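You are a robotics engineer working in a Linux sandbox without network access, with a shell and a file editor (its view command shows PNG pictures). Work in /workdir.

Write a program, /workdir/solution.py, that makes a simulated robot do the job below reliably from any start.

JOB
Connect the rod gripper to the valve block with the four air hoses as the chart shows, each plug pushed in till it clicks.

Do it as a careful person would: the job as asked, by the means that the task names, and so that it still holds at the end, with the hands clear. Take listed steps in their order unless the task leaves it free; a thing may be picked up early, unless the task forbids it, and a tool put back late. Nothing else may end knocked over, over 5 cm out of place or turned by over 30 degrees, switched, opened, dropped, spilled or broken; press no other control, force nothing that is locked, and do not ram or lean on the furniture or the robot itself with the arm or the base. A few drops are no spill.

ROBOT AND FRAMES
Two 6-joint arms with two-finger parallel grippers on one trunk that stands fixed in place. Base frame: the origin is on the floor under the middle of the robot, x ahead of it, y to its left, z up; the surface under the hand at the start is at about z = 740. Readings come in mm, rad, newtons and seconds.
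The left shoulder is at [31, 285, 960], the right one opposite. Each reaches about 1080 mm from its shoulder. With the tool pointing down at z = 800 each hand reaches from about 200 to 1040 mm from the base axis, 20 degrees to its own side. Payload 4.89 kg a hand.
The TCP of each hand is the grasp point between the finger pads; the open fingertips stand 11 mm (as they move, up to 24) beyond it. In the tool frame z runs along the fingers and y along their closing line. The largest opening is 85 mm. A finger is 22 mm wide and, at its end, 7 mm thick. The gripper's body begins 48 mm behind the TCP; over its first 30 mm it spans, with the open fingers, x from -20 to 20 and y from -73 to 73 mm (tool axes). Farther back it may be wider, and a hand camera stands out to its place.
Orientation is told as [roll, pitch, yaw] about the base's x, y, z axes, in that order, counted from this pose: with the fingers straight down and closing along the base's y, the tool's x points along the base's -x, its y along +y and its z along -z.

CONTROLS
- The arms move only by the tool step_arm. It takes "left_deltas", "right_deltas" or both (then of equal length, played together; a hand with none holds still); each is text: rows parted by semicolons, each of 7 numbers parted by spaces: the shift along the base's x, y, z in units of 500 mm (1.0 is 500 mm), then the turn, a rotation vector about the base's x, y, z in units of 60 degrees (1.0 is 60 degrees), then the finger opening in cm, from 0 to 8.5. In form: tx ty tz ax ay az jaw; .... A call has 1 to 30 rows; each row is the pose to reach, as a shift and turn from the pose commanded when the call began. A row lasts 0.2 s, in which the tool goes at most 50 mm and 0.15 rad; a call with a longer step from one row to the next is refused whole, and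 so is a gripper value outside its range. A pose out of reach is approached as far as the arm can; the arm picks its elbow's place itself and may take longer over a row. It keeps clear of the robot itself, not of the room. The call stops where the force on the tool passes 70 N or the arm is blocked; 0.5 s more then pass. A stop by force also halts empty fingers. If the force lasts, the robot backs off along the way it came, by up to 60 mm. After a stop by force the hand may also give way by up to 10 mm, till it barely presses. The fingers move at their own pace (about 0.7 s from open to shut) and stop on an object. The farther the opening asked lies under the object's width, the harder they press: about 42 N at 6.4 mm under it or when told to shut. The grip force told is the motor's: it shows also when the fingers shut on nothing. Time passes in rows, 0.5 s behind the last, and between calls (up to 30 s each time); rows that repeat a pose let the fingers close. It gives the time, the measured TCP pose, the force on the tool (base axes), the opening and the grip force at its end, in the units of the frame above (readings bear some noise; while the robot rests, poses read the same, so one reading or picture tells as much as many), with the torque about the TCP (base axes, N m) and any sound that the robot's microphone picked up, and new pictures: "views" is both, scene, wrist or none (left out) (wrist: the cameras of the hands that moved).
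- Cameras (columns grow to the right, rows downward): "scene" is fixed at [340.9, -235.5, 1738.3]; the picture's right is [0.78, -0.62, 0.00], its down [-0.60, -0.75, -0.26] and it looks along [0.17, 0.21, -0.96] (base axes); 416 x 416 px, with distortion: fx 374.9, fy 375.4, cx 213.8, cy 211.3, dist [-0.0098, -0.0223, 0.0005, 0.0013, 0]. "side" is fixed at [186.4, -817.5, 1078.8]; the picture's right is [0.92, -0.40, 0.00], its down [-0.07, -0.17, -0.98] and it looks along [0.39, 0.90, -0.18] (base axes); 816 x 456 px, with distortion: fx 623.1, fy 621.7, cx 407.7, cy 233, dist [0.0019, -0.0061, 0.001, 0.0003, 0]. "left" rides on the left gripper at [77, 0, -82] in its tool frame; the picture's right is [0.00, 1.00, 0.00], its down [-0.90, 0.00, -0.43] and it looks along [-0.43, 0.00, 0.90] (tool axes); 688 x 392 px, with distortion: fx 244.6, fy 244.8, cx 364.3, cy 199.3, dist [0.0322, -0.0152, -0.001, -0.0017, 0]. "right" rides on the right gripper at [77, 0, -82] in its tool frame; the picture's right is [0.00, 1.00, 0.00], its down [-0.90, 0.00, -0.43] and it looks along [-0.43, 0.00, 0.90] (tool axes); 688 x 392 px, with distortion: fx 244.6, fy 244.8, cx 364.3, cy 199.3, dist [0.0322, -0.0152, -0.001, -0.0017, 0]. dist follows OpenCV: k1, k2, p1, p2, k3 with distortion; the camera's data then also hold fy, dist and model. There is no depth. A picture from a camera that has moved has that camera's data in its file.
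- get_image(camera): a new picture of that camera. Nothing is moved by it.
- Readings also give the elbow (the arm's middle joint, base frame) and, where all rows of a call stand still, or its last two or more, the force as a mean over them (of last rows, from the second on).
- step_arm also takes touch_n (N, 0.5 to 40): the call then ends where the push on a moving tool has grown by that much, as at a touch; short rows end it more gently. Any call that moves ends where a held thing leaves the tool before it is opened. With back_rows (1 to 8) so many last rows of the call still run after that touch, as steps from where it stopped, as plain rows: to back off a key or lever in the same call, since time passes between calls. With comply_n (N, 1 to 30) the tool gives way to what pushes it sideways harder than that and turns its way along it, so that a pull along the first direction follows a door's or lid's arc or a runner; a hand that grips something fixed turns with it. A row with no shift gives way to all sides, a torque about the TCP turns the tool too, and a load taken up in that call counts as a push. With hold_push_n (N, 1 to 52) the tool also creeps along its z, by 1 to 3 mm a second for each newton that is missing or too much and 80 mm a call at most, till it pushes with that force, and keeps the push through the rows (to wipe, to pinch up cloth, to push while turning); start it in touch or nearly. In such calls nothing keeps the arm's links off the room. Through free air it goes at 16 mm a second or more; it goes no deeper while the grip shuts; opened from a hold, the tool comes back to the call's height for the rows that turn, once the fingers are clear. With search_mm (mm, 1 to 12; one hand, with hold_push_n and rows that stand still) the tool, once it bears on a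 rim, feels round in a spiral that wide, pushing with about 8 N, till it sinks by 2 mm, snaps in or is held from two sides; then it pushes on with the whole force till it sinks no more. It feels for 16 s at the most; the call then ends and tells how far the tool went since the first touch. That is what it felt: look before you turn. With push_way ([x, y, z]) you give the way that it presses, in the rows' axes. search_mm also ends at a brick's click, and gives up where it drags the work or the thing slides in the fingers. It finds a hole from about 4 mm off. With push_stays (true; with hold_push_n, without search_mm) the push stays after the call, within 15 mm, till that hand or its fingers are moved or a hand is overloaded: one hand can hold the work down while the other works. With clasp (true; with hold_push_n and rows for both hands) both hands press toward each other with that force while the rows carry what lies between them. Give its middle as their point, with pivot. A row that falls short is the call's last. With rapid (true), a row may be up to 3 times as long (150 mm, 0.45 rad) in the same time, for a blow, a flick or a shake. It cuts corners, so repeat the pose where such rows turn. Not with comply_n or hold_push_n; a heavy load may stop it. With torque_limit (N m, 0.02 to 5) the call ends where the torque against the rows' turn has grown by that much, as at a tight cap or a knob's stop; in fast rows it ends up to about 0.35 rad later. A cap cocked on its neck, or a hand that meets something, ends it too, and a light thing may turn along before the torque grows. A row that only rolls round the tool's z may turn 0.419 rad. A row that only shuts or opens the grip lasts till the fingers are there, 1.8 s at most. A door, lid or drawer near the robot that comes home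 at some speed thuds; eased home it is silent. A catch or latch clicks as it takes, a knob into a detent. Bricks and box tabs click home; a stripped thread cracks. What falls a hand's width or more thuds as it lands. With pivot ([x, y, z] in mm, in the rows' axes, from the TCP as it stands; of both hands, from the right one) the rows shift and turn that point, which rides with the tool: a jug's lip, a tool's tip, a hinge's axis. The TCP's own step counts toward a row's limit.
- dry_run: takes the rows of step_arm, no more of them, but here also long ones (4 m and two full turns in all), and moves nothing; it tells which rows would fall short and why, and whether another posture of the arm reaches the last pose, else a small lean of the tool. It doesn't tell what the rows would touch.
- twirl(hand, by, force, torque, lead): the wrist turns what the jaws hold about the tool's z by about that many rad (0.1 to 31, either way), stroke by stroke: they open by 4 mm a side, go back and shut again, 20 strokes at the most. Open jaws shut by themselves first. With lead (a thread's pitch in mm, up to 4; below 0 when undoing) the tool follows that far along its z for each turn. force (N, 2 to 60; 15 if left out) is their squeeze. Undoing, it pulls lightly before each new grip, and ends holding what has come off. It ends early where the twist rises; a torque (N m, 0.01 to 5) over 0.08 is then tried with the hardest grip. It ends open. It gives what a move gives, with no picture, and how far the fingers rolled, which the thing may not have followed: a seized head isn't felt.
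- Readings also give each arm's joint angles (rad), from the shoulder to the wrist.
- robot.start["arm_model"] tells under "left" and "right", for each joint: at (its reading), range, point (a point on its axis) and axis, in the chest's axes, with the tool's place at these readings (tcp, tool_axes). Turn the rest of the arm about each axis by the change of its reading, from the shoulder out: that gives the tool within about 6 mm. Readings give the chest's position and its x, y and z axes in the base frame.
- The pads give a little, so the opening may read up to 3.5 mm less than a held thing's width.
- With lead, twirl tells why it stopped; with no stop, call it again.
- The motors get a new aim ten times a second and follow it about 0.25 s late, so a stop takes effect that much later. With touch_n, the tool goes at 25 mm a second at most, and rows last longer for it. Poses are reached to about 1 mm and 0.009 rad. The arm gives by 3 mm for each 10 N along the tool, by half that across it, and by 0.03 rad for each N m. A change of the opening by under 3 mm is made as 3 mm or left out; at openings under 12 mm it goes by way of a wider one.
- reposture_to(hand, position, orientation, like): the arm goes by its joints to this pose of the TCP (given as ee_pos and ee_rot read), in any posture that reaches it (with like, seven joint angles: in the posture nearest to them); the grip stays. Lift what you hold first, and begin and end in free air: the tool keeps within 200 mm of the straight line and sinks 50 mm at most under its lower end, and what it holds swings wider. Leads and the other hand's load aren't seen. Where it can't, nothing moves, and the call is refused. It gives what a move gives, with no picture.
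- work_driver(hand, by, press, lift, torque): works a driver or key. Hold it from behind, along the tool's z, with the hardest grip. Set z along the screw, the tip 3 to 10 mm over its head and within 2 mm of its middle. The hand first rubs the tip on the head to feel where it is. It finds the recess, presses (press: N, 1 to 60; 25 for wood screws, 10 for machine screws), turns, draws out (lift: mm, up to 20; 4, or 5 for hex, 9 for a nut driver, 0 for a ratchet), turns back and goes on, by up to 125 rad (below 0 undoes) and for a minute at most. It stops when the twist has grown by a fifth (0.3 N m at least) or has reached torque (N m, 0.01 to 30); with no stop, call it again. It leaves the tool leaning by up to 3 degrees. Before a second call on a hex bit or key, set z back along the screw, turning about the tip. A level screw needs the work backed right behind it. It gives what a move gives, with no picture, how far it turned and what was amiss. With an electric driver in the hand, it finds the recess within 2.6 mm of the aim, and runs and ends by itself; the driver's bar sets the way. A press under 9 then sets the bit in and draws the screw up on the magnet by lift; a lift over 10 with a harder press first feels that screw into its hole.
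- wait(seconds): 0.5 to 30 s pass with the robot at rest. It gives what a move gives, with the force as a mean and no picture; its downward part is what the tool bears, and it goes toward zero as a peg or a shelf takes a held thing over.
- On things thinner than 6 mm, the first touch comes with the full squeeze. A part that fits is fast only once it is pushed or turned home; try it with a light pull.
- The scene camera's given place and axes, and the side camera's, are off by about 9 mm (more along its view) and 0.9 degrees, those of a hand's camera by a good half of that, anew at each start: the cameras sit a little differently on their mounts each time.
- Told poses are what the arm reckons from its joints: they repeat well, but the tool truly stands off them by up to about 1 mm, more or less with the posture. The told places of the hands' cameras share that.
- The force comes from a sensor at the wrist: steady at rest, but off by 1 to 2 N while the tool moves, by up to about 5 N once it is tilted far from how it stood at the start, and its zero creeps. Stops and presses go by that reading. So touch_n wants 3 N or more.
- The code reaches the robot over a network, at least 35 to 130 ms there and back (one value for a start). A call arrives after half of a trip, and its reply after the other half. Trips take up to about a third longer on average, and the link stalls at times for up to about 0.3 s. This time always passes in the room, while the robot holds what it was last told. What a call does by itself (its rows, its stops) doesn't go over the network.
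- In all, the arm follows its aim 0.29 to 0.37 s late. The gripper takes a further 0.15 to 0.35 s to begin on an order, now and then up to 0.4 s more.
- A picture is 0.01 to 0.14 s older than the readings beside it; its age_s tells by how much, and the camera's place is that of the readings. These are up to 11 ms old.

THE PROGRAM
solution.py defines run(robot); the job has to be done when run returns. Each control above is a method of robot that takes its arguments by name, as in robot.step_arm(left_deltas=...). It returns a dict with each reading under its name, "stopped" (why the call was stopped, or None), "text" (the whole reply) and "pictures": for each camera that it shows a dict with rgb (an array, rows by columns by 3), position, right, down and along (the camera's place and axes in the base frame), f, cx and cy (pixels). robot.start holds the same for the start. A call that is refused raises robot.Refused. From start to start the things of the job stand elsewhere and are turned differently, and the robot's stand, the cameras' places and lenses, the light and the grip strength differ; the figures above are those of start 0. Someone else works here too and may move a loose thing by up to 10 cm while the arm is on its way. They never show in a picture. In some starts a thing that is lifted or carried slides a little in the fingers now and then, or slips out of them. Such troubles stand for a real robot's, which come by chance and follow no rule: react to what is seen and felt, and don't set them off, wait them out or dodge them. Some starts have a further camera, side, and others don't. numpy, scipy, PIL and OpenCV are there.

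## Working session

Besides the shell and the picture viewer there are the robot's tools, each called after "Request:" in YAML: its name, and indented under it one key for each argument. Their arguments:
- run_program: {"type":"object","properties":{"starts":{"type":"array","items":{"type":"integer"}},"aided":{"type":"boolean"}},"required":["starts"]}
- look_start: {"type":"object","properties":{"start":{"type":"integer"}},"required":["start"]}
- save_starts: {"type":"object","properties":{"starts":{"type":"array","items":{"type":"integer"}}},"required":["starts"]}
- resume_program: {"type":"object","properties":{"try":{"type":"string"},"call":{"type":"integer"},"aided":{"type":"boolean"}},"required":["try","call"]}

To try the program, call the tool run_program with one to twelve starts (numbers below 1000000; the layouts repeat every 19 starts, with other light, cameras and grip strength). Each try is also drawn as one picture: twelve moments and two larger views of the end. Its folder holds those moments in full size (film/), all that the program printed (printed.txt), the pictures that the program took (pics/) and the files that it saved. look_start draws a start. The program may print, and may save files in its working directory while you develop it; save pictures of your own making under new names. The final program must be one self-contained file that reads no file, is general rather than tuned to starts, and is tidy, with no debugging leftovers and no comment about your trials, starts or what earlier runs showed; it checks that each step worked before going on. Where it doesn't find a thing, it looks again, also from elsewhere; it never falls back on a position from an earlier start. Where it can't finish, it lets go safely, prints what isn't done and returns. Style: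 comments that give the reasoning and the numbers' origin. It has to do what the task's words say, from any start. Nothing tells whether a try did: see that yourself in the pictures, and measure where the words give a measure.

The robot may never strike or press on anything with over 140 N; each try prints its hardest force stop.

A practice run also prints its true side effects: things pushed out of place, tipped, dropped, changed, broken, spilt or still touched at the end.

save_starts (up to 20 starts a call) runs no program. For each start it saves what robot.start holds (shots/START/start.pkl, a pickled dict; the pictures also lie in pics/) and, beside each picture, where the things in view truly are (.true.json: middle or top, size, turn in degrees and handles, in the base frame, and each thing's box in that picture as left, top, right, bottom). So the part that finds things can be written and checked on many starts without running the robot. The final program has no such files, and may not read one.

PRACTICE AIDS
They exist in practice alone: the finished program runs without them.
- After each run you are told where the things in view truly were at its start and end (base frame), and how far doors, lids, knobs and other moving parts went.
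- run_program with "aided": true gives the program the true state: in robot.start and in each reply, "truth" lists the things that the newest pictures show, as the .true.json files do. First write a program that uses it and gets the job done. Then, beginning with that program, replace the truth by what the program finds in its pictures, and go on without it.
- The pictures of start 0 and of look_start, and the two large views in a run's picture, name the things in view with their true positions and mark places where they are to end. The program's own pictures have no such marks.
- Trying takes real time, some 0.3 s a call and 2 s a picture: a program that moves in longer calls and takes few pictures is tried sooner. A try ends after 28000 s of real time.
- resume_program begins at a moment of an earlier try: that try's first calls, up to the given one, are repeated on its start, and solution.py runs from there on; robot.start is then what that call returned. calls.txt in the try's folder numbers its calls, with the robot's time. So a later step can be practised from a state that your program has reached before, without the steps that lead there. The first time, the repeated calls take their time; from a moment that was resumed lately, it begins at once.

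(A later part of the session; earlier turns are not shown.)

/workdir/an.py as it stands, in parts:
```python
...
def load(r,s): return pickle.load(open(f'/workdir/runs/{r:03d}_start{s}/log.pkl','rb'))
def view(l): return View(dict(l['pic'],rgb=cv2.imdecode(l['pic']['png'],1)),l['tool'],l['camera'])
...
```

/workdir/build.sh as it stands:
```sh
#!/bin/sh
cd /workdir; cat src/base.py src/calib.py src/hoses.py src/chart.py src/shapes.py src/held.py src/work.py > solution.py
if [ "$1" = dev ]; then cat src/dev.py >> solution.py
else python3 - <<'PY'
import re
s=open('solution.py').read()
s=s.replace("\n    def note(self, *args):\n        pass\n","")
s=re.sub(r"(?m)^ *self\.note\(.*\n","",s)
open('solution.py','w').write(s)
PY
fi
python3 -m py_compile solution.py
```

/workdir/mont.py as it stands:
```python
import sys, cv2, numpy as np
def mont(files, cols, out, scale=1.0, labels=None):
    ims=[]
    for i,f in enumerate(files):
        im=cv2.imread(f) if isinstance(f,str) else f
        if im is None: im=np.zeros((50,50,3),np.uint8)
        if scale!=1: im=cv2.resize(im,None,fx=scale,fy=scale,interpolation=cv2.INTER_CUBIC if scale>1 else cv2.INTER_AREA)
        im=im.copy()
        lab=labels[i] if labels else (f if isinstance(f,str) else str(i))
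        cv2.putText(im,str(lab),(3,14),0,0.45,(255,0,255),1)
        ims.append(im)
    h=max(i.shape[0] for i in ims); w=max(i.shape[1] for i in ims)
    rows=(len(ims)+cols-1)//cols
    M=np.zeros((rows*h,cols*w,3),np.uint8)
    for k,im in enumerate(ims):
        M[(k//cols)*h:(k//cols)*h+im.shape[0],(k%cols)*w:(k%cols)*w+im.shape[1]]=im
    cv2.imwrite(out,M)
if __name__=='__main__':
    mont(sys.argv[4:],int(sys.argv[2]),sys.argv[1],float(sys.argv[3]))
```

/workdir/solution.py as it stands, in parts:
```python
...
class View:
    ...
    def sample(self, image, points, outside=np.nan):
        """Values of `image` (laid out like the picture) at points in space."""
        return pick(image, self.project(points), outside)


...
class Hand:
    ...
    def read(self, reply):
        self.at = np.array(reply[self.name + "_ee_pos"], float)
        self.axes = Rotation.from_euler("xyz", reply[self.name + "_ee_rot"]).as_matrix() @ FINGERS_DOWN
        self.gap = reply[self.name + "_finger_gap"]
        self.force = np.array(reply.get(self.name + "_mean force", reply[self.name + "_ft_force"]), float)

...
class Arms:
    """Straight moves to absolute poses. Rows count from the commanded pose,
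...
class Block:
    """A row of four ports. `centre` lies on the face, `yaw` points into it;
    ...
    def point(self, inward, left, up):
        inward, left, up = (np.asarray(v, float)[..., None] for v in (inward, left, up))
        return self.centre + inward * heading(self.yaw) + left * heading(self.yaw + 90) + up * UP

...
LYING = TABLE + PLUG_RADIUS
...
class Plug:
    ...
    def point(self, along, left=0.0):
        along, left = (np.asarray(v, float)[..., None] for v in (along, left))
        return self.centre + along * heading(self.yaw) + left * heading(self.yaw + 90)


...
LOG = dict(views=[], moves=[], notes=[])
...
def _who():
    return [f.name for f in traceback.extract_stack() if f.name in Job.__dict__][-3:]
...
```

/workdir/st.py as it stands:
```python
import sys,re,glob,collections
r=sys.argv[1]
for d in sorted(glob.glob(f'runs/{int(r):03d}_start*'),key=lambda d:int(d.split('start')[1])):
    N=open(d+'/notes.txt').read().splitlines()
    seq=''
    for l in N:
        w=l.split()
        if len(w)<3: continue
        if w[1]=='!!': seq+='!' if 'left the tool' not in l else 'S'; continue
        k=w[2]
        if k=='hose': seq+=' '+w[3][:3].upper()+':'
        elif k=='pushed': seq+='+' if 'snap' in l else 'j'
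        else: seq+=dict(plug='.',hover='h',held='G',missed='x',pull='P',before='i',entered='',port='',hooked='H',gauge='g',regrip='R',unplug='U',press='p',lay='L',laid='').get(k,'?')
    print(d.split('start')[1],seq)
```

View /workdir/v/a.png

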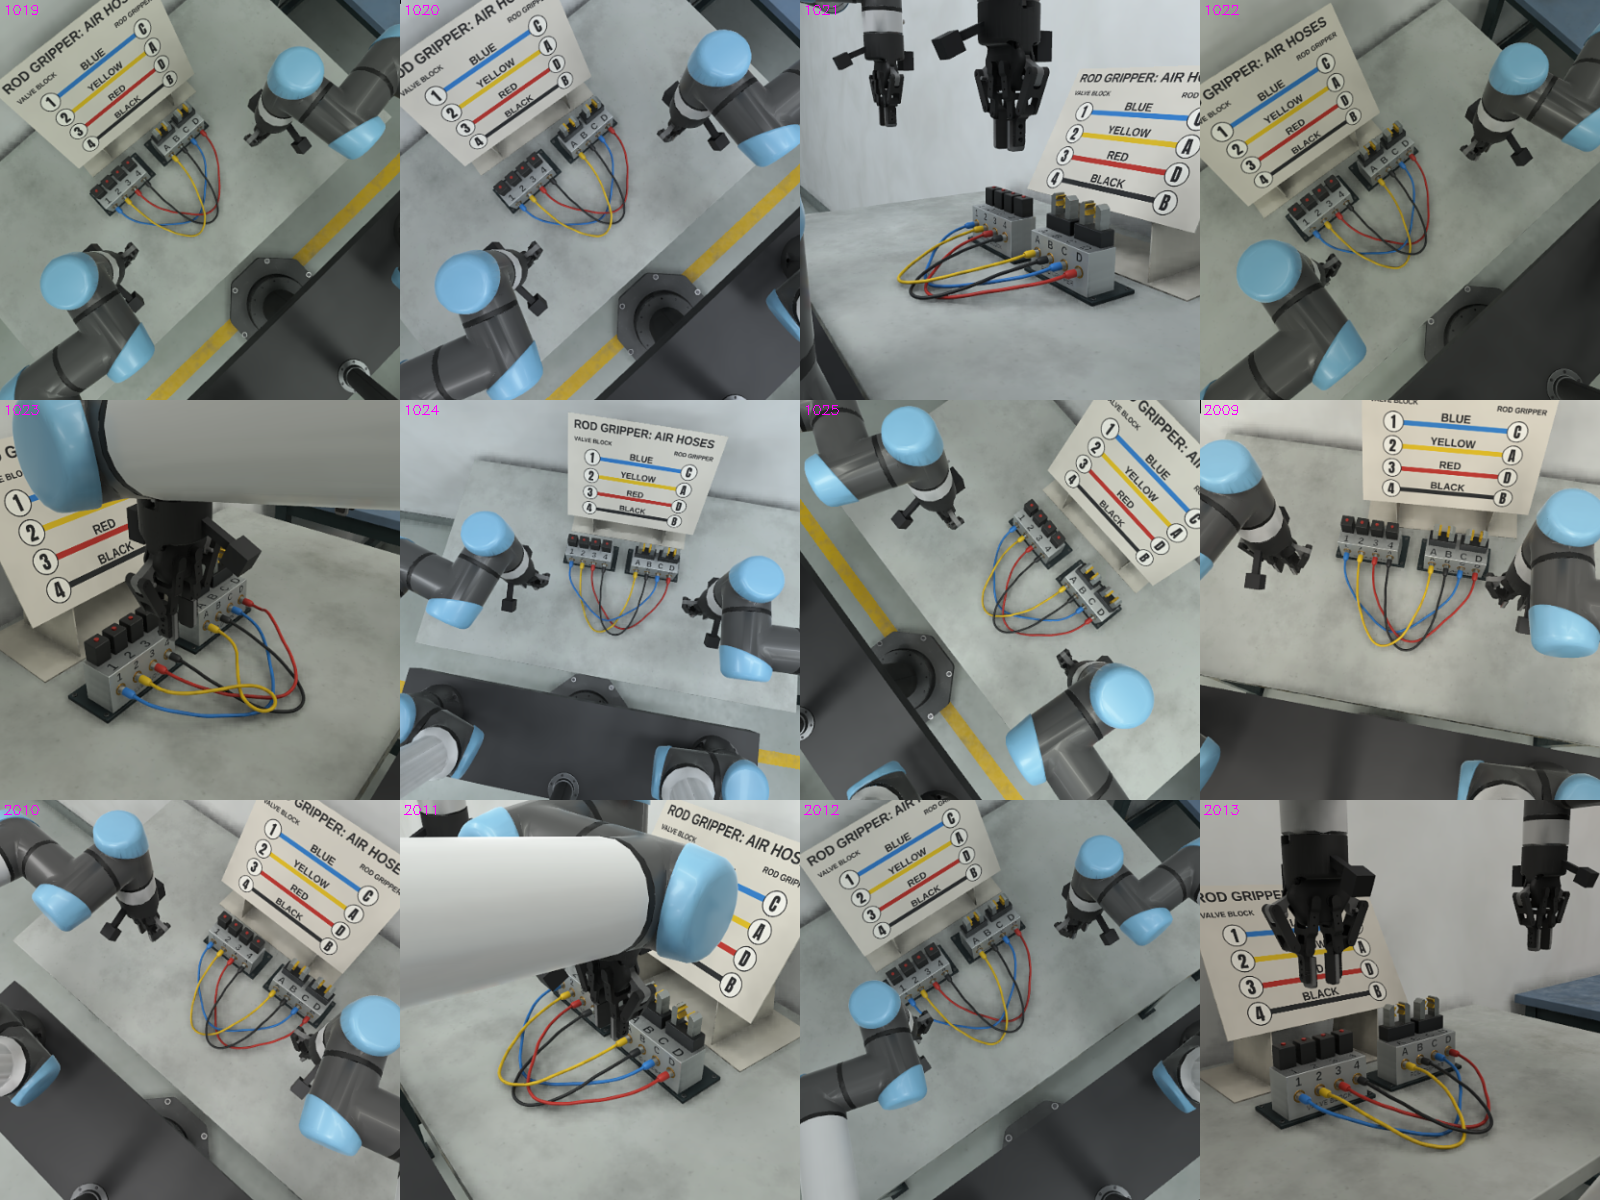

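Request:
run_program:
  starts: [3002,3004,3007,3008,3010,3011,3012,3013,3014,3016,3019,3015]
  aided: true

```text
start 3002: the program ran to its end; ended at 676 s after 382 calls; force stops 0; side effects: none; picture: runs/029_start3002/film.png
truly, at the start (base frame, mm): blue air hose middle [420.0, -87.0, 745.0]; blue hose plug middle [552.0, -45.0, 747.0], turned -82.0 degrees; blue hose plug middle [553.0, -92.0, 747.0], turned -81.0 degrees; yellow air hose middle [499.0, 233.0, 743.0]; yellow hose plug middle [634.0, 217.0, 747.0], turned -106.0 degrees; yellow hose plug middle [623.0, 176.0, 747.0], turned -106.0 degrees; red air hose middle [435.0, 65.0, 743.0]; red hose plug middle [569.0, 40.0, 747.0], turned -109.0 degrees; red hose plug middle [555.0, 0.0, 747.0], turned -109.0 degrees; black air hose middle [455.0, -151.0, 745.0]; black hose plug middle [582.0, -194.0, 747.0], turned -117.0 degrees; black hose plug middle [573.0, -210.0, 747.0], turned -109.0 degrees
truly, at the end (base frame, mm): blue air hose middle [545.0, -32.0, 766.0]; blue hose plug middle [657.0, 118.0, 786.0], turned -89.0 degrees; blue hose plug middle [657.0, -181.0, 786.0], turned -91.0 degrees; yellow air hose middle [528.0, -10.0, 766.0]; yellow hose plug middle [657.0, 81.0, 786.0], turned -90.0 degrees; yellow hose plug middle [657.0, -105.0, 786.0], turned -91.0 degrees; red air hose middle [538.0, -89.0, 764.0]; red hose plug middle [657.0, 42.0, 786.0], turned -88.0 degrees; red hose plug middle [657.0, -219.0, 786.0], turned -91.0 degrees; black air hose middle [526.0, -66.0, 768.0]; black hose plug middle [657.0, 5.0, 786.0], turned -90.0 degrees; black hose plug middle [657.0, -143.0, 786.0], turned -91.0 degrees
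All four hoses are connected.

start 3004: the program ran to its end; ended at 656 s after 378 calls; force stops 0; side effects: none; picture: runs/029_start3004/film.png
truly, at the start (base frame, mm): blue air hose middle [320.0, -156.0, 746.0]; blue hose plug middle [438.0, -115.0, 747.0], turned -62.0 degrees; blue hose plug middle [460.0, -150.0, 747.0], turned -63.0 degrees; yellow air hose middle [364.0, 203.0, 743.0]; yellow hose plug middle [484.0, 139.0, 747.0], turned -127.0 degrees; yellow hose plug middle [458.0, 105.0, 747.0], turned -127.0 degrees; red air hose middle [308.0, -8.0, 743.0]; red hose plug middle [439.0, 28.0, 747.0], turned -84.0 degrees; red hose plug middle [444.0, -14.0, 747.0], turned -84.0 degrees; black air hose middle [266.0, -218.0, 743.0]; black hose plug middle [391.0, -200.0, 747.0], turned -95.0 degrees; black hose plug middle [408.0, -233.0, 747.0], turned -90.0 degrees; hose chart middle [799.0, -80.0, 928.0], turned -86.0 degrees
truly, at the end (base frame, mm): blue air hose middle [447.0, -22.0, 767.0]; blue hose plug middle [557.0, 119.0, 786.0], turned -90.0 degrees; blue hose plug middle [557.0, -181.0, 786.0], turned -91.0 degrees; yellow air hose middle [428.0, -11.0, 768.0]; yellow hose plug middle [557.0, 81.0, 786.0], turned -90.0 degrees; yellow hose plug middle [557.0, -105.0, 786.0], turned -90.0 degrees; red air hose middle [437.0, -90.0, 764.0]; red hose plug middle [557.0, 42.0, 786.0], turned -88.0 degrees; red hose plug middle [556.0, -219.0, 786.0], turned -92.0 degrees; black air hose middle [426.0, -67.0, 766.0]; black hose plug middle [557.0, 5.0, 786.0], turned -90.0 degrees; black hose plug middle [557.0, -143.0, 786.0], turned -90.0 degrees
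All four hoses are connected.

start 3007: the program ran to its end; ended at 624 s after 349 calls; force stops 0; side effects: none; picture: runs/029_start3007/film.png
truly, at the start (base frame, mm): blue air hose middle [364.0, -127.0, 745.0]; blue hose plug middle [482.0, -53.0, 747.0], turned -66.0 degrees; blue hose plug middle [490.0, -95.0, 747.0], turned -66.0 degrees; yellow air hose middle [391.0, 166.0, 743.0]; yellow hose plug middle [527.0, 172.0, 747.0], turned -96.0 degrees; yellow hose plug middle [522.0, 130.0, 747.0], turned -96.0 degrees; red air hose middle [406.0, 17.0, 743.0]; red hose plug middle [533.0, 68.0, 747.0], turned -77.0 degrees; red hose plug middle [542.0, 27.0, 747.0], turned -77.0 degrees; black air hose middle [390.0, -206.0, 745.0]; black hose plug middle [520.0, -198.0, 747.0], turned -95.0 degrees; black hose plug middle [526.0, -233.0, 747.0], turned -94.0 degrees; hose chart middle [829.0, -58.0, 928.0], turned -88.0 degrees
truly, at the end (base frame, mm): blue air hose middle [494.0, 20.0, 775.0]; blue hose plug middle [607.0, 169.0, 786.0], turned -89.0 degrees; blue hose plug middle [607.0, -131.0, 786.0], turned -91.0 degrees; yellow air hose middle [479.0, 38.0, 765.0]; yellow hose plug middle [607.0, 131.0, 786.0], turned -90.0 degrees; yellow hose plug middle [607.0, -55.0, 786.0], turned -90.0 degrees; red air hose middle [488.0, -37.0, 764.0]; red hose plug middle [607.0, 93.0, 786.0], turned -89.0 degrees; red hose plug middle [607.0, -169.0, 786.0], turned -90.0 degrees; black air hose middle [476.0, -20.0, 767.0]; black hose plug middle [607.0, 55.0, 786.0], turned -90.0 degrees; black hose plug middle [607.0, -93.0, 786.0], turned -90.0 degrees; hose chart middle [829.0, -58.0, 928.0], turned -88.0 degrees
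All four hoses are connected.

start 3008: the program ran to its end; ended at 592 s after 346 calls; force stops 0; side effects: none; picture: runs/029_start3008/film.png
truly, at the start (base frame, mm): blue air hose middle [377.0, 35.0, 743.0]; blue hose plug middle [495.0, 101.0, 747.0], turned -70.0 degrees; blue hose plug middle [509.0, 62.0, 747.0], turned -70.0 degrees; yellow air hose middle [416.0, 338.0, 743.0]; yellow hose plug middle [540.0, 393.0, 747.0], turned -75.0 degrees; yellow hose plug middle [551.0, 352.0, 747.0], turned -75.0 degrees; red air hose middle [382.0, 194.0, 743.0]; red hose plug middle [517.0, 189.0, 747.0], turned -101.0 degrees; red hose plug middle [509.0, 147.0, 747.0], turned -101.0 degrees; black air hose middle [286.0, -147.0, 743.0]; black hose plug middle [404.0, -81.0, 747.0], turned -70.0 degrees; black hose plug middle [419.0, -121.0, 747.0], turned -70.0 degrees; hose chart middle [807.0, 158.0, 928.0], turned -89.0 degrees
truly, at the end (base frame, mm): blue air hose middle [444.0, 120.0, 769.0]; blue hose plug middle [557.0, 268.0, 786.0], turned -89.0 degrees; blue hose plug middle [557.0, -31.0, 786.0], turned -92.0 degrees; yellow air hose middle [427.0, 139.0, 771.0]; yellow hose plug middle [557.0, 231.0, 786.0], turned -90.0 degrees; yellow hose plug middle [557.0, 45.0, 786.0], turned -90.0 degrees; red air hose middle [437.0, 62.0, 769.0]; red hose plug middle [557.0, 193.0, 786.0], turned -89.0 degrees; red hose plug middle [557.0, -69.0, 786.0], turned -91.0 degrees; black air hose middle [427.0, 82.0, 762.0]; black hose plug middle [557.0, 155.0, 786.0], turned -90.0 degrees; black hose plug middle [557.0, 7.0, 786.0], turned -90.0 degrees
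All four hoses are connected.

start 3010: the program ran to its end; ended at 908 s after 457 calls; force stops 0; side effects: none; picture: runs/029_start3010/film.png
truly, at the start (base frame, mm): blue air hose middle [301.0, -3.0, 743.0]; blue hose plug middle [425.0, 52.0, 747.0], turned -75.0 degrees; blue hose plug middle [436.0, 11.0, 747.0], turned -75.0 degrees; yellow air hose middle [356.0, 242.0, 743.0]; yellow hose plug middle [491.0, 252.0, 747.0], turned -95.0 degrees; yellow hose plug middle [488.0, 210.0, 747.0], turned -95.0 degrees; red air hose middle [343.0, 149.0, 743.0]; red hose plug middle [478.0, 165.0, 747.0], turned -92.0 degrees; red hose plug middle [476.0, 123.0, 747.0], turned -92.0 degrees; black air hose middle [384.0, -50.0, 743.0]; black hose plug middle [509.0, 8.0, 747.0], turned -84.0 degrees; black hose plug middle [513.0, -34.0, 747.0], turned -84.0 degrees; hose chart middle [776.0, -10.0, 928.0], turned -92.0 degrees
truly, at the end (base frame, mm): blue air hose middle [444.0, 71.0, 768.0]; blue hose plug middle [557.0, 218.0, 786.0], turned -88.0 degrees; blue hose plug middle [557.0, -80.0, 786.0], turned -93.0 degrees; yellow air hose middle [428.0, 85.0, 769.0]; yellow hose plug middle [557.0, 181.0, 786.0], turned -89.0 degrees; yellow hose plug middle [557.0, -5.0, 786.0], turned -90.0 degrees; red air hose middle [437.0, 13.0, 769.0]; red hose plug middle [557.0, 143.0, 786.0], turned -89.0 degrees; red hose plug middle [557.0, -119.0, 786.0], turned -91.0 degrees; black air hose middle [428.0, 17.0, 762.0]; black hose plug middle [557.0, 105.0, 786.0], turned -89.0 degrees; black hose plug middle [557.0, -43.0, 786.0], turned -91.0 degrees; hose chart middle [776.0, -10.0, 928.0], turned -92.0 degrees
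All four hoses are connected.

start 3011: the program ran to its end; ended at 819 s after 467 calls; force stops 0; side effects: none; picture: runs/029_start3011/film.png
truly, at the start (base frame, mm): blue air hose middle [370.0, -47.0, 743.0]; blue hose plug middle [501.0, -89.0, 747.0], turned -118.0 degrees; blue hose plug middle [480.0, -120.0, 747.0], turned -111.0 degrees; yellow air hose middle [408.0, 152.0, 743.0]; yellow hose plug middle [543.0, 139.0, 747.0], turned -104.0 degrees; yellow hose plug middle [532.0, 98.0, 747.0], turned -104.0 degrees; red air hose middle [412.0, 15.0, 746.0]; red hose plug middle [546.0, 46.0, 747.0], turned -83.0 degrees; red hose plug middle [545.0, 10.0, 747.0], turned -82.0 degrees; black air hose middle [486.0, -168.0, 743.0]; black hose plug middle [601.0, -96.0, 747.0], turned -67.0 degrees; black hose plug middle [617.0, -135.0, 747.0], turned -67.0 degrees; hose chart middle [871.0, -81.0, 928.0], turned -90.0 degrees
truly, at the end (base frame, mm): blue air hose middle [545.0, -33.0, 777.0]; blue hose plug middle [657.0, -181.0, 786.0], turned 89.0 degrees; blue hose plug middle [657.0, 118.0, 786.0], turned 91.0 degrees; yellow air hose middle [529.0, -12.0, 763.0]; yellow hose plug middle [657.0, 81.0, 786.0], turned -90.0 degrees; yellow hose plug middle [657.0, -105.0, 786.0], turned -90.0 degrees; red air hose middle [537.0, -88.0, 766.0]; red hose plug middle [657.0, 42.0, 786.0], turned -89.0 degrees; red hose plug middle [657.0, -219.0, 786.0], turned -91.0 degrees; black air hose middle [526.0, -69.0, 766.0]; black hose plug middle [657.0, 5.0, 786.0], turned -90.0 degrees; black hose plug middle [657.0, -143.0, 786.0], turned -90.0 degrees; hose chart middle [871.0, -81.0, 928.0], turned -90.0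 degrees
All four hoses are connected.

start 3012: the program ran to its end; ended at 651 s after 353 calls; force stops 0; side effects: none; picture: runs/029_start3012/film.png
truly, at the start (base frame, mm): blue air hose middle [347.0, -53.0, 743.0]; blue hose plug middle [466.0, 3.0, 747.0], turned -64.0 degrees; blue hose plug middle [484.0, -35.0, 747.0], turned -64.0 degrees; yellow air hose middle [331.0, 330.0, 743.0]; yellow hose plug middle [465.0, 311.0, 747.0], turned -107.0 degrees; yellow hose plug middle [453.0, 271.0, 747.0], turned -107.0 degrees; red air hose middle [387.0, 123.0, 743.0]; red hose plug middle [522.0, 105.0, 747.0], turned -107.0 degrees; red hose plug middle [510.0, 65.0, 747.0], turned -107.0 degrees; black air hose middle [308.0, -141.0, 743.0]; black hose plug middle [421.0, -66.0, 747.0], turned -65.0 degrees; black hose plug middle [439.0, -104.0, 747.0], turned -65.0 degrees; hose chart middle [791.0, 232.0, 928.0], turned -89.0 degrees
truly, at the end (base frame, mm): blue air hose middle [445.0, 126.0, 769.0]; blue hose plug middle [557.0, 269.0, 786.0], turned -88.0 degrees; blue hose plug middle [557.0, -31.0, 786.0], turned -91.0 degrees; yellow air hose middle [429.0, 137.0, 763.0]; yellow hose plug middle [557.0, 231.0, 786.0], turned -89.0 degrees; yellow hose plug middle [557.0, 45.0, 786.0], turned -91.0 degrees; red air hose middle [438.0, 62.0, 764.0]; red hose plug middle [557.0, 193.0, 786.0], turned -89.0 degrees; red hose plug middle [557.0, -69.0, 786.0], turned -91.0 degrees; black air hose middle [426.0, 83.0, 769.0]; black hose plug middle [557.0, 155.0, 786.0], turned -90.0 degrees; black hose plug middle [557.0, 7.0, 786.0], turned -90.0 degrees; hose chart middle [791.0, 232.0, 928.0], turned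 -89.0 degrees
All four hoses are connected.

start 3013: the program ran to its end; ended at 708 s after 396 calls; force stops 0; side effects: none; picture: runs/029_start3013/film.png
truly, at the start (base frame, mm): blue air hose middle [353.0, -16.0, 743.0]; blue hose plug middle [462.0, 64.0, 747.0], turned -63.0 degrees; blue hose plug middle [481.0, 26.0, 747.0], turned -63.0 degrees; yellow air hose middle [377.0, 327.0, 743.0]; yellow hose plug middle [511.0, 347.0, 747.0], turned -90.0 degrees; yellow hose plug middle [511.0, 305.0, 747.0], turned -90.0 degrees; red air hose middle [425.0, 132.0, 743.0]; red hose plug middle [520.0, 229.0, 747.0], turned -53.0 degrees; red hose plug middle [546.0, 195.0, 747.0], turned -53.0 degrees; black air hose middle [439.0, -193.0, 743.0]; black hose plug middle [561.0, -133.0, 747.0], turned -73.0 degrees; black hose plug middle [573.0, -173.0, 747.0], turned -73.0 degrees; hose chart middle [835.0, 207.0, 928.0], turned -82.0 degrees
truly, at the end (base frame, mm): blue air hose middle [496.0, 118.0, 763.0]; blue hose plug middle [607.0, 269.0, 786.0], turned -89.0 degrees; blue hose plug middle [607.0, -31.0, 786.0], turned -90.0 degrees; yellow air hose middle [478.0, 138.0, 766.0]; yellow hose plug middle [607.0, 231.0, 786.0], turned -90.0 degrees; yellow hose plug middle [607.0, 45.0, 786.0], turned -90.0 degrees; red air hose middle [487.0, 63.0, 771.0]; red hose plug middle [607.0, 193.0, 786.0], turned -90.0 degrees; red hose plug middle [607.0, -69.0, 786.0], turned -90.0 degrees; black air hose middle [477.0, 82.0, 764.0]; black hose plug middle [607.0, 155.0, 786.0], turned -90.0 degrees; black hose plug middle [607.0, 7.0, 786.0], turned -90.0 degrees; hose chart middle [835.0, 207.0, 928.0], turned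 -82.0 degrees
All four hoses are connected.

start 3014: the program ran to its end; ended at 792 s after 435 calls; force stops 0; side effects: none; picture: runs/029_start3014/film.png
truly, at the start (base frame, mm): blue air hose middle [521.0, -51.0, 743.0]; blue hose plug middle [655.0, -70.0, 747.0], turned -107.0 degrees; blue hose plug middle [642.0, -110.0, 747.0], turned -107.0 degrees; yellow air hose middle [535.0, 239.0, 743.0]; yellow hose plug middle [655.0, 303.0, 747.0], turned -70.0 degrees; yellow hose plug middle [669.0, 264.0, 747.0], turned -70.0 degrees; red air hose middle [524.0, 129.0, 743.0]; red hose plug middle [649.0, 181.0, 747.0], turned -76.0 degrees; red hose plug middle [659.0, 140.0, 747.0], turned -76.0 degrees; black air hose middle [407.0, -248.0, 743.0]; black hose plug middle [517.0, -169.0, 747.0], turned -63.0 degrees; black hose plug middle [536.0, -207.0, 747.0], turned -63.0 degrees
truly, at the end (base frame, mm): blue air hose middle [595.0, 18.0, 767.0]; blue hose plug middle [707.0, 168.0, 786.0], turned -89.0 degrees; blue hose plug middle [707.0, -131.0, 786.0], turned -91.0 degrees; yellow air hose middle [579.0, 37.0, 766.0]; yellow hose plug middle [707.0, 131.0, 786.0], turned -90.0 degrees; yellow hose plug middle [707.0, -55.0, 786.0], turned -90.0 degrees; red air hose middle [588.0, -39.0, 764.0]; red hose plug middle [707.0, 93.0, 786.0], turned -89.0 degrees; red hose plug middle [707.0, -169.0, 786.0], turned -91.0 degrees; black air hose middle [576.0, -17.0, 767.0]; black hose plug middle [707.0, 55.0, 786.0], turned -90.0 degrees; black hose plug middle [707.0, -93.0, 786.0], turned -90.0 degrees; hose chart middle [928.0, -49.0, 928.0], turned -92.0 degrees
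All four hoses are connected.

start 3016: the program ran to its end; ended at 1143 s after 550 calls; force stops 0; side effects: none; picture: runs/029_start3016/film.png
truly, at the start (base frame, mm): blue air hose middle [280.0, -71.0, 743.0]; blue hose plug middle [400.0, -42.0, 747.0], turned -92.0 degrees; blue hose plug middle [423.0, -72.0, 747.0], turned -84.0 degrees; yellow air hose middle [299.0, 114.0, 743.0]; yellow hose plug middle [426.0, 162.0, 747.0], turned -78.0 degrees; yellow hose plug middle [434.0, 121.0, 747.0], turned -78.0 degrees; red air hose middle [344.0, 6.0, 743.0]; red hose plug middle [477.0, 3.0, 747.0], turned -94.0 degrees; red hose plug middle [474.0, -39.0, 747.0], turned -95.0 degrees; black air hose middle [303.0, -222.0, 743.0]; black hose plug middle [432.0, -181.0, 747.0], turned -81.0 degrees; black hose plug middle [439.0, -222.0, 747.0], turned -81.0 degrees; hose chart middle [788.0, -109.0, 928.0], turned -86.0 degrees
truly, at the end (base frame, mm): blue air hose middle [458.0, -54.0, 796.0]; blue hose plug middle [557.0, -181.0, 786.0], turned 89.0 degrees; blue hose plug middle [556.0, 118.0, 786.0], turned 92.0 degrees; yellow air hose middle [428.0, -22.0, 769.0]; yellow hose plug middle [556.0, 80.0, 786.0], turned -89.0 degrees; yellow hose plug middle [557.0, -105.0, 786.0], turned -90.0 degrees; red air hose middle [438.0, -84.0, 762.0]; red hose plug middle [557.0, 42.0, 786.0], turned -87.0 degrees; red hose plug middle [557.0, -219.0, 786.0], turned -92.0 degrees; black air hose middle [426.0, -69.0, 766.0]; black hose plug middle [556.0, 4.0, 786.0], turned -88.0 degrees; black hose plug middle [556.0, -143.0, 786.0], turned -91.0 degrees; hose chart middle [788.0, -109.0, 928.0], turned -86.0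 degrees
All four hoses are connected.

start 3019: the program ran to its end; ended at 558 s after 334 calls; force stops 0; side effects: none; picture: runs/029_start3019/film.png
truly, at the start (base frame, mm): blue air hose middle [389.0, -154.0, 745.0]; blue hose plug middle [523.0, -148.0, 747.0], turned 95.0 degrees; blue hose plug middle [510.0, -189.0, 749.0], turned 69.0 degrees; yellow air hose middle [378.0, 201.0, 743.0]; yellow hose plug middle [507.0, 159.0, 747.0], turned -117.0 degrees; yellow hose plug middle [489.0, 121.0, 747.0], turned -117.0 degrees; red air hose middle [419.0, -36.0, 743.0]; red hose plug middle [536.0, 34.0, 747.0], turned -67.0 degrees; red hose plug middle [551.0, -4.0, 747.0], turned -67.0 degrees; black air hose middle [449.0, -349.0, 743.0]; black hose plug middle [568.0, -286.0, 747.0], turned -71.0 degrees; black hose plug middle [582.0, -325.0, 747.0], turned -71.0 degrees; hose chart middle [838.0, -57.0, 928.0], turned -90.0 degrees
truly, at the end (base frame, mm): blue air hose middle [497.0, -31.0, 766.0]; blue hose plug middle [607.0, -181.0, 786.0], turned 89.0 degrees; blue hose plug middle [607.0, 119.0, 786.0], turned 91.0 degrees; yellow air hose middle [478.0, -12.0, 766.0]; yellow hose plug middle [607.0, 81.0, 786.0], turned -90.0 degrees; yellow hose plug middle [607.0, -105.0, 786.0], turned -90.0 degrees; red air hose middle [488.0, -87.0, 764.0]; red hose plug middle [607.0, 43.0, 786.0], turned -89.0 degrees; red hose plug middle [607.0, -219.0, 786.0], turned -90.0 degrees; black air hose middle [476.0, -67.0, 767.0]; black hose plug middle [607.0, 5.0, 786.0], turned -90.0 degrees; black hose plug middle [607.0, -143.0, 786.0], turned -90.0 degrees
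All four hoses are connected.

start 3015: the program ran to its end; ended at 757 s after 400 calls; force stops 0; side effects: none; picture: runs/029_start3015/film.png
truly, at the start (base frame, mm): blue air hose middle [437.0, -193.0, 743.0]; blue hose plug middle [549.0, -117.0, 747.0], turned -65.0 degrees; blue hose plug middle [567.0, -155.0, 747.0], turned -65.0 degrees; yellow air hose middle [532.0, 67.0, 743.0]; yellow hose plug middle [654.0, 131.0, 747.0], turned -71.0 degrees; yellow hose plug middle [663.0, 91.0, 747.0], turned -70.0 degrees; red air hose middle [522.0, -54.0, 745.0]; red hose plug middle [633.0, 6.0, 747.0], turned 125.0 degrees; red hose plug middle [652.0, -23.0, 749.0], turned 96.0 degrees; black air hose middle [432.0, -301.0, 743.0]; black hose plug middle [553.0, -241.0, 747.0], turned -73.0 degrees; black hose plug middle [565.0, -281.0, 747.0], turned -73.0 degrees; hose chart middle [944.0, -113.0, 928.0], turned -95.0 degrees
truly, at the end (base frame, mm): blue air hose middle [594.0, -82.0, 773.0]; blue hose plug middle [707.0, 69.0, 786.0], turned -89.0 degrees; blue hose plug middle [707.0, -231.0, 786.0], turned -90.0 degrees; yellow air hose middle [579.0, -63.0, 764.0]; yellow hose plug middle [707.0, 30.0, 786.0], turned -89.0 degrees; yellow hose plug middle [707.0, -155.0, 786.0], turned -90.0 degrees; red air hose middle [587.0, -139.0, 772.0]; red hose plug middle [707.0, -269.0, 786.0], turned 89.0 degrees; red hose plug middle [707.0, -8.0, 786.0], turned 91.0 degrees; black air hose middle [577.0, -120.0, 764.0]; black hose plug middle [707.0, -45.0, 786.0], turned -89.0 degrees; black hose plug middle [707.0, -193.0, 786.0], turned -91.0 degrees
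All four hoses are connected.
```

```bash
cd /workdir && cp final_v9.py solution.py && python3 st.py 29 | sed 's/.*===/ /' ; grep -h '!!' runs/029_*/notes.txt | cut -c1-170 | head; python3 - <<'E'
exec(open('an.py').read())
ims=[];labs=[]
for d in sorted(glob.glob('runs/029_*')):
    s=int(d.split('start')[1]); L=load(29,s); n=[int(x.split()[0]) for x in L['notes'] if '===' in x][0]
    ls=[l for l in L['views'] if l['n']>n][:2]
    B=Block((ls[0]['blocks'][0][0]+ls[0]['blocks'][1][0])/2,0)
    a,b=np.meshgrid(np.arange(20,-400,-1.5),np.arange(340,-340,-1.5),indexing='ij'); P=B.point(a,b,LYING-B.centre[2])
    v=[view(l) for l in ls]; r=[np.nan_to_num(x.sample(x.rgb,P)) for x in v]
    ims.append(np.ascontiguousarray(np.clip(np.where((b>0)[...,None],r[0],r[1])*170,0,255).astype(np.uint8)[...,::-1])); labs.append(str(s))
mont(ims,4,'v/a.png',1,labs)
E
```

```text
 : YEL:...PL RED:.hG.hGgi+gi+ BLU:.hGL.hGgij+gi+ YEL:.hG.hGgijjjgi+gi+ BLA:...PL BLA:.hG.hG.hGgij+gi+
 : YEL:...PL RED:.hG.hGgi+gi+ BLU:.hGL.h.L.hGgijjjgijjjgRGgij+gi+ BLA:.hG.hGgi+gi+ YEL:.hG.hGgi+gi+
 : RED:..hG.L.hGgij+gi+ YEL:.hG.hGgi+gij+ BLU:...PL BLA:..hG.L.hGgi+gi+ BLU:.hG.hGgi+gi+
 : BLA:.hG.hGgi+gi+ BLU:.hGL.hGgi+gij+ RED:.hGL.hGgi+gij+ YEL:..hGL.hGgi+gi+
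 : BLA:.hG.L.h.hGgi+gi+ BLU:.hGL.hGgij+gij+ YEL:.hG.L.h.h.L.h.h.L.h.h.h RED:..hGL.hGgi+gi+ YEL:.hGL.hGgi+gij+
 : YEL:.hG.hx.L.hGgijjjgRGgi+gi+ RED:.hG.hGL.hGgij+gi+ BLA:...PL BLA:.hG.hGgi+gi+ BLU:...PL BLU:.hG.hGgi+gi+
 : RED:.hG.L.hGgij+gij+ YEL:.hGL.hGgij+gij+ BLU:.hGL.h.L.L.h.hGgij+gij+ BLA:.hG.hGgij+gij+
 : BLU:.hx...PL BLU:.hG.hGgi+gij+ BLA:.hG.hGgi+gij+ RED:...PL YEL:.hG.hGgi+gij+ RED:.hG.hGgi+gi+
 : YEL:...PL RED:.hG.hGgi+gi+ YEL:...PL BLU:...PL BLU:.hG.hG.hGgij+gij+ YEL:.hG.hGgi+gi+ BLA:.hG.hGgijj+gi+
 : YEL:.hx..hG.L.hGgij+gi+ BLA:..hG.L.hGgi+gi+ RED:.hGL.hGgij+gi+ BLU:...PL BLU:.hG.hGgi+gi+
 : BLA:.hG.hGgij+gi+ YEL:...PL YEL:...PL RED:.hGLHH RED:...PL RED:.hG.h.L.hGgi+gij+ YEL:...PL BLU:.hx...PL BLU:.hG.hGgij+gi+ YEL:.hG.hGgij+gijjjgij+
 : BLU:.hGL.hGgRGgi+gij+ RED:.hx..hG.L.hGgi+gij+ YEL:.hG.hGgi+gij+ BLA:.hG.hGgij+gi+
```

View /workdir/v/a.png

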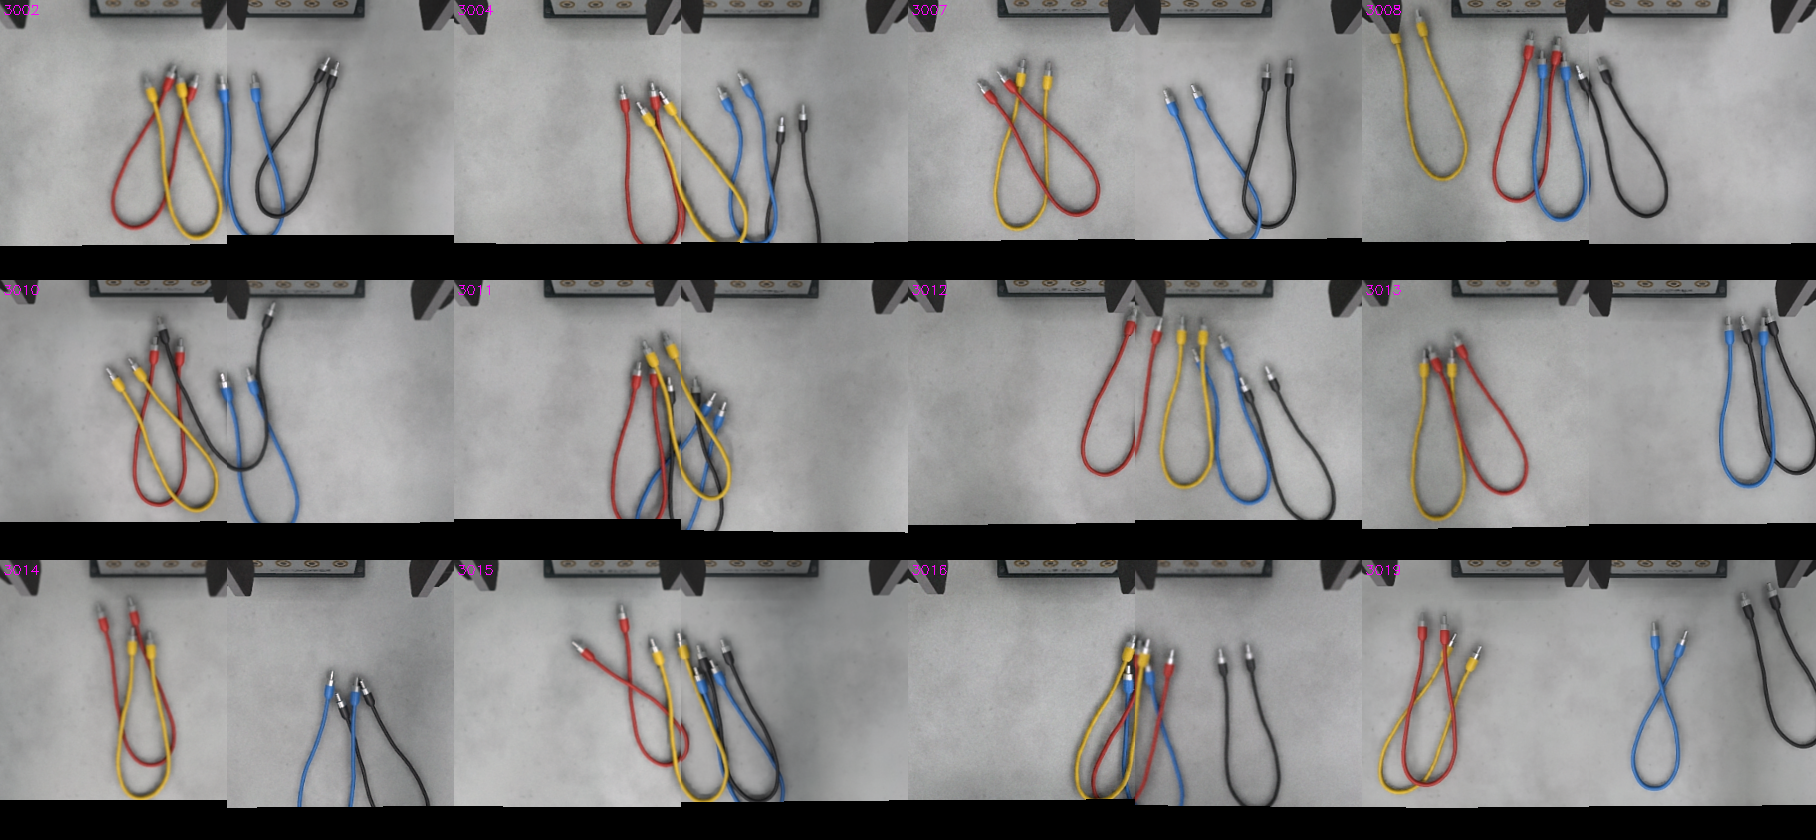

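```bash
cd /workdir && cat > src/exp10.py <<'E'


DEV_TIME = 1600
_move2 = Arms.move
DROP = dict(count=0, when=None)
def move(self, goals, **kw):
    s = _move2(self, goals, **kw)
    held = [h for h in goals if h.holding]
    who = [w for w in _who() if w != "go"]
    if held and who and who[-1] in ("carry", "rise", "lay_out", "push_home", "gauge"):
        if DROP["when"] is None:
            DROP["rng"] = rng = np.random.default_rng(int(abs(self.left.camera[0]).sum() * 1000))
            DROP["when"] = [rng.integers(1, 14), rng.integers(16, 42)]
        DROP["count"] += 1
        if DROP["count"] in DROP["when"]:
            hand = held[DROP["rng"].integers(len(held))]
            LOG["notes"].append(f"{self.robot.n} t0 hose DROP {hand.name} {who} z{hand.at[2]:.0f}")
            hand.jaw = 34; _move2(self, {hand: hand.aim}, rest=7)
            hand.jaw = 0; _move2(self, {hand: hand.aim}, rest=4)
    return s
Arms.move = move
E
./build.sh dev && cat src/exp10.py >> solution.py && python3 -m py_compile solution.py
```

```text
(no output)
```

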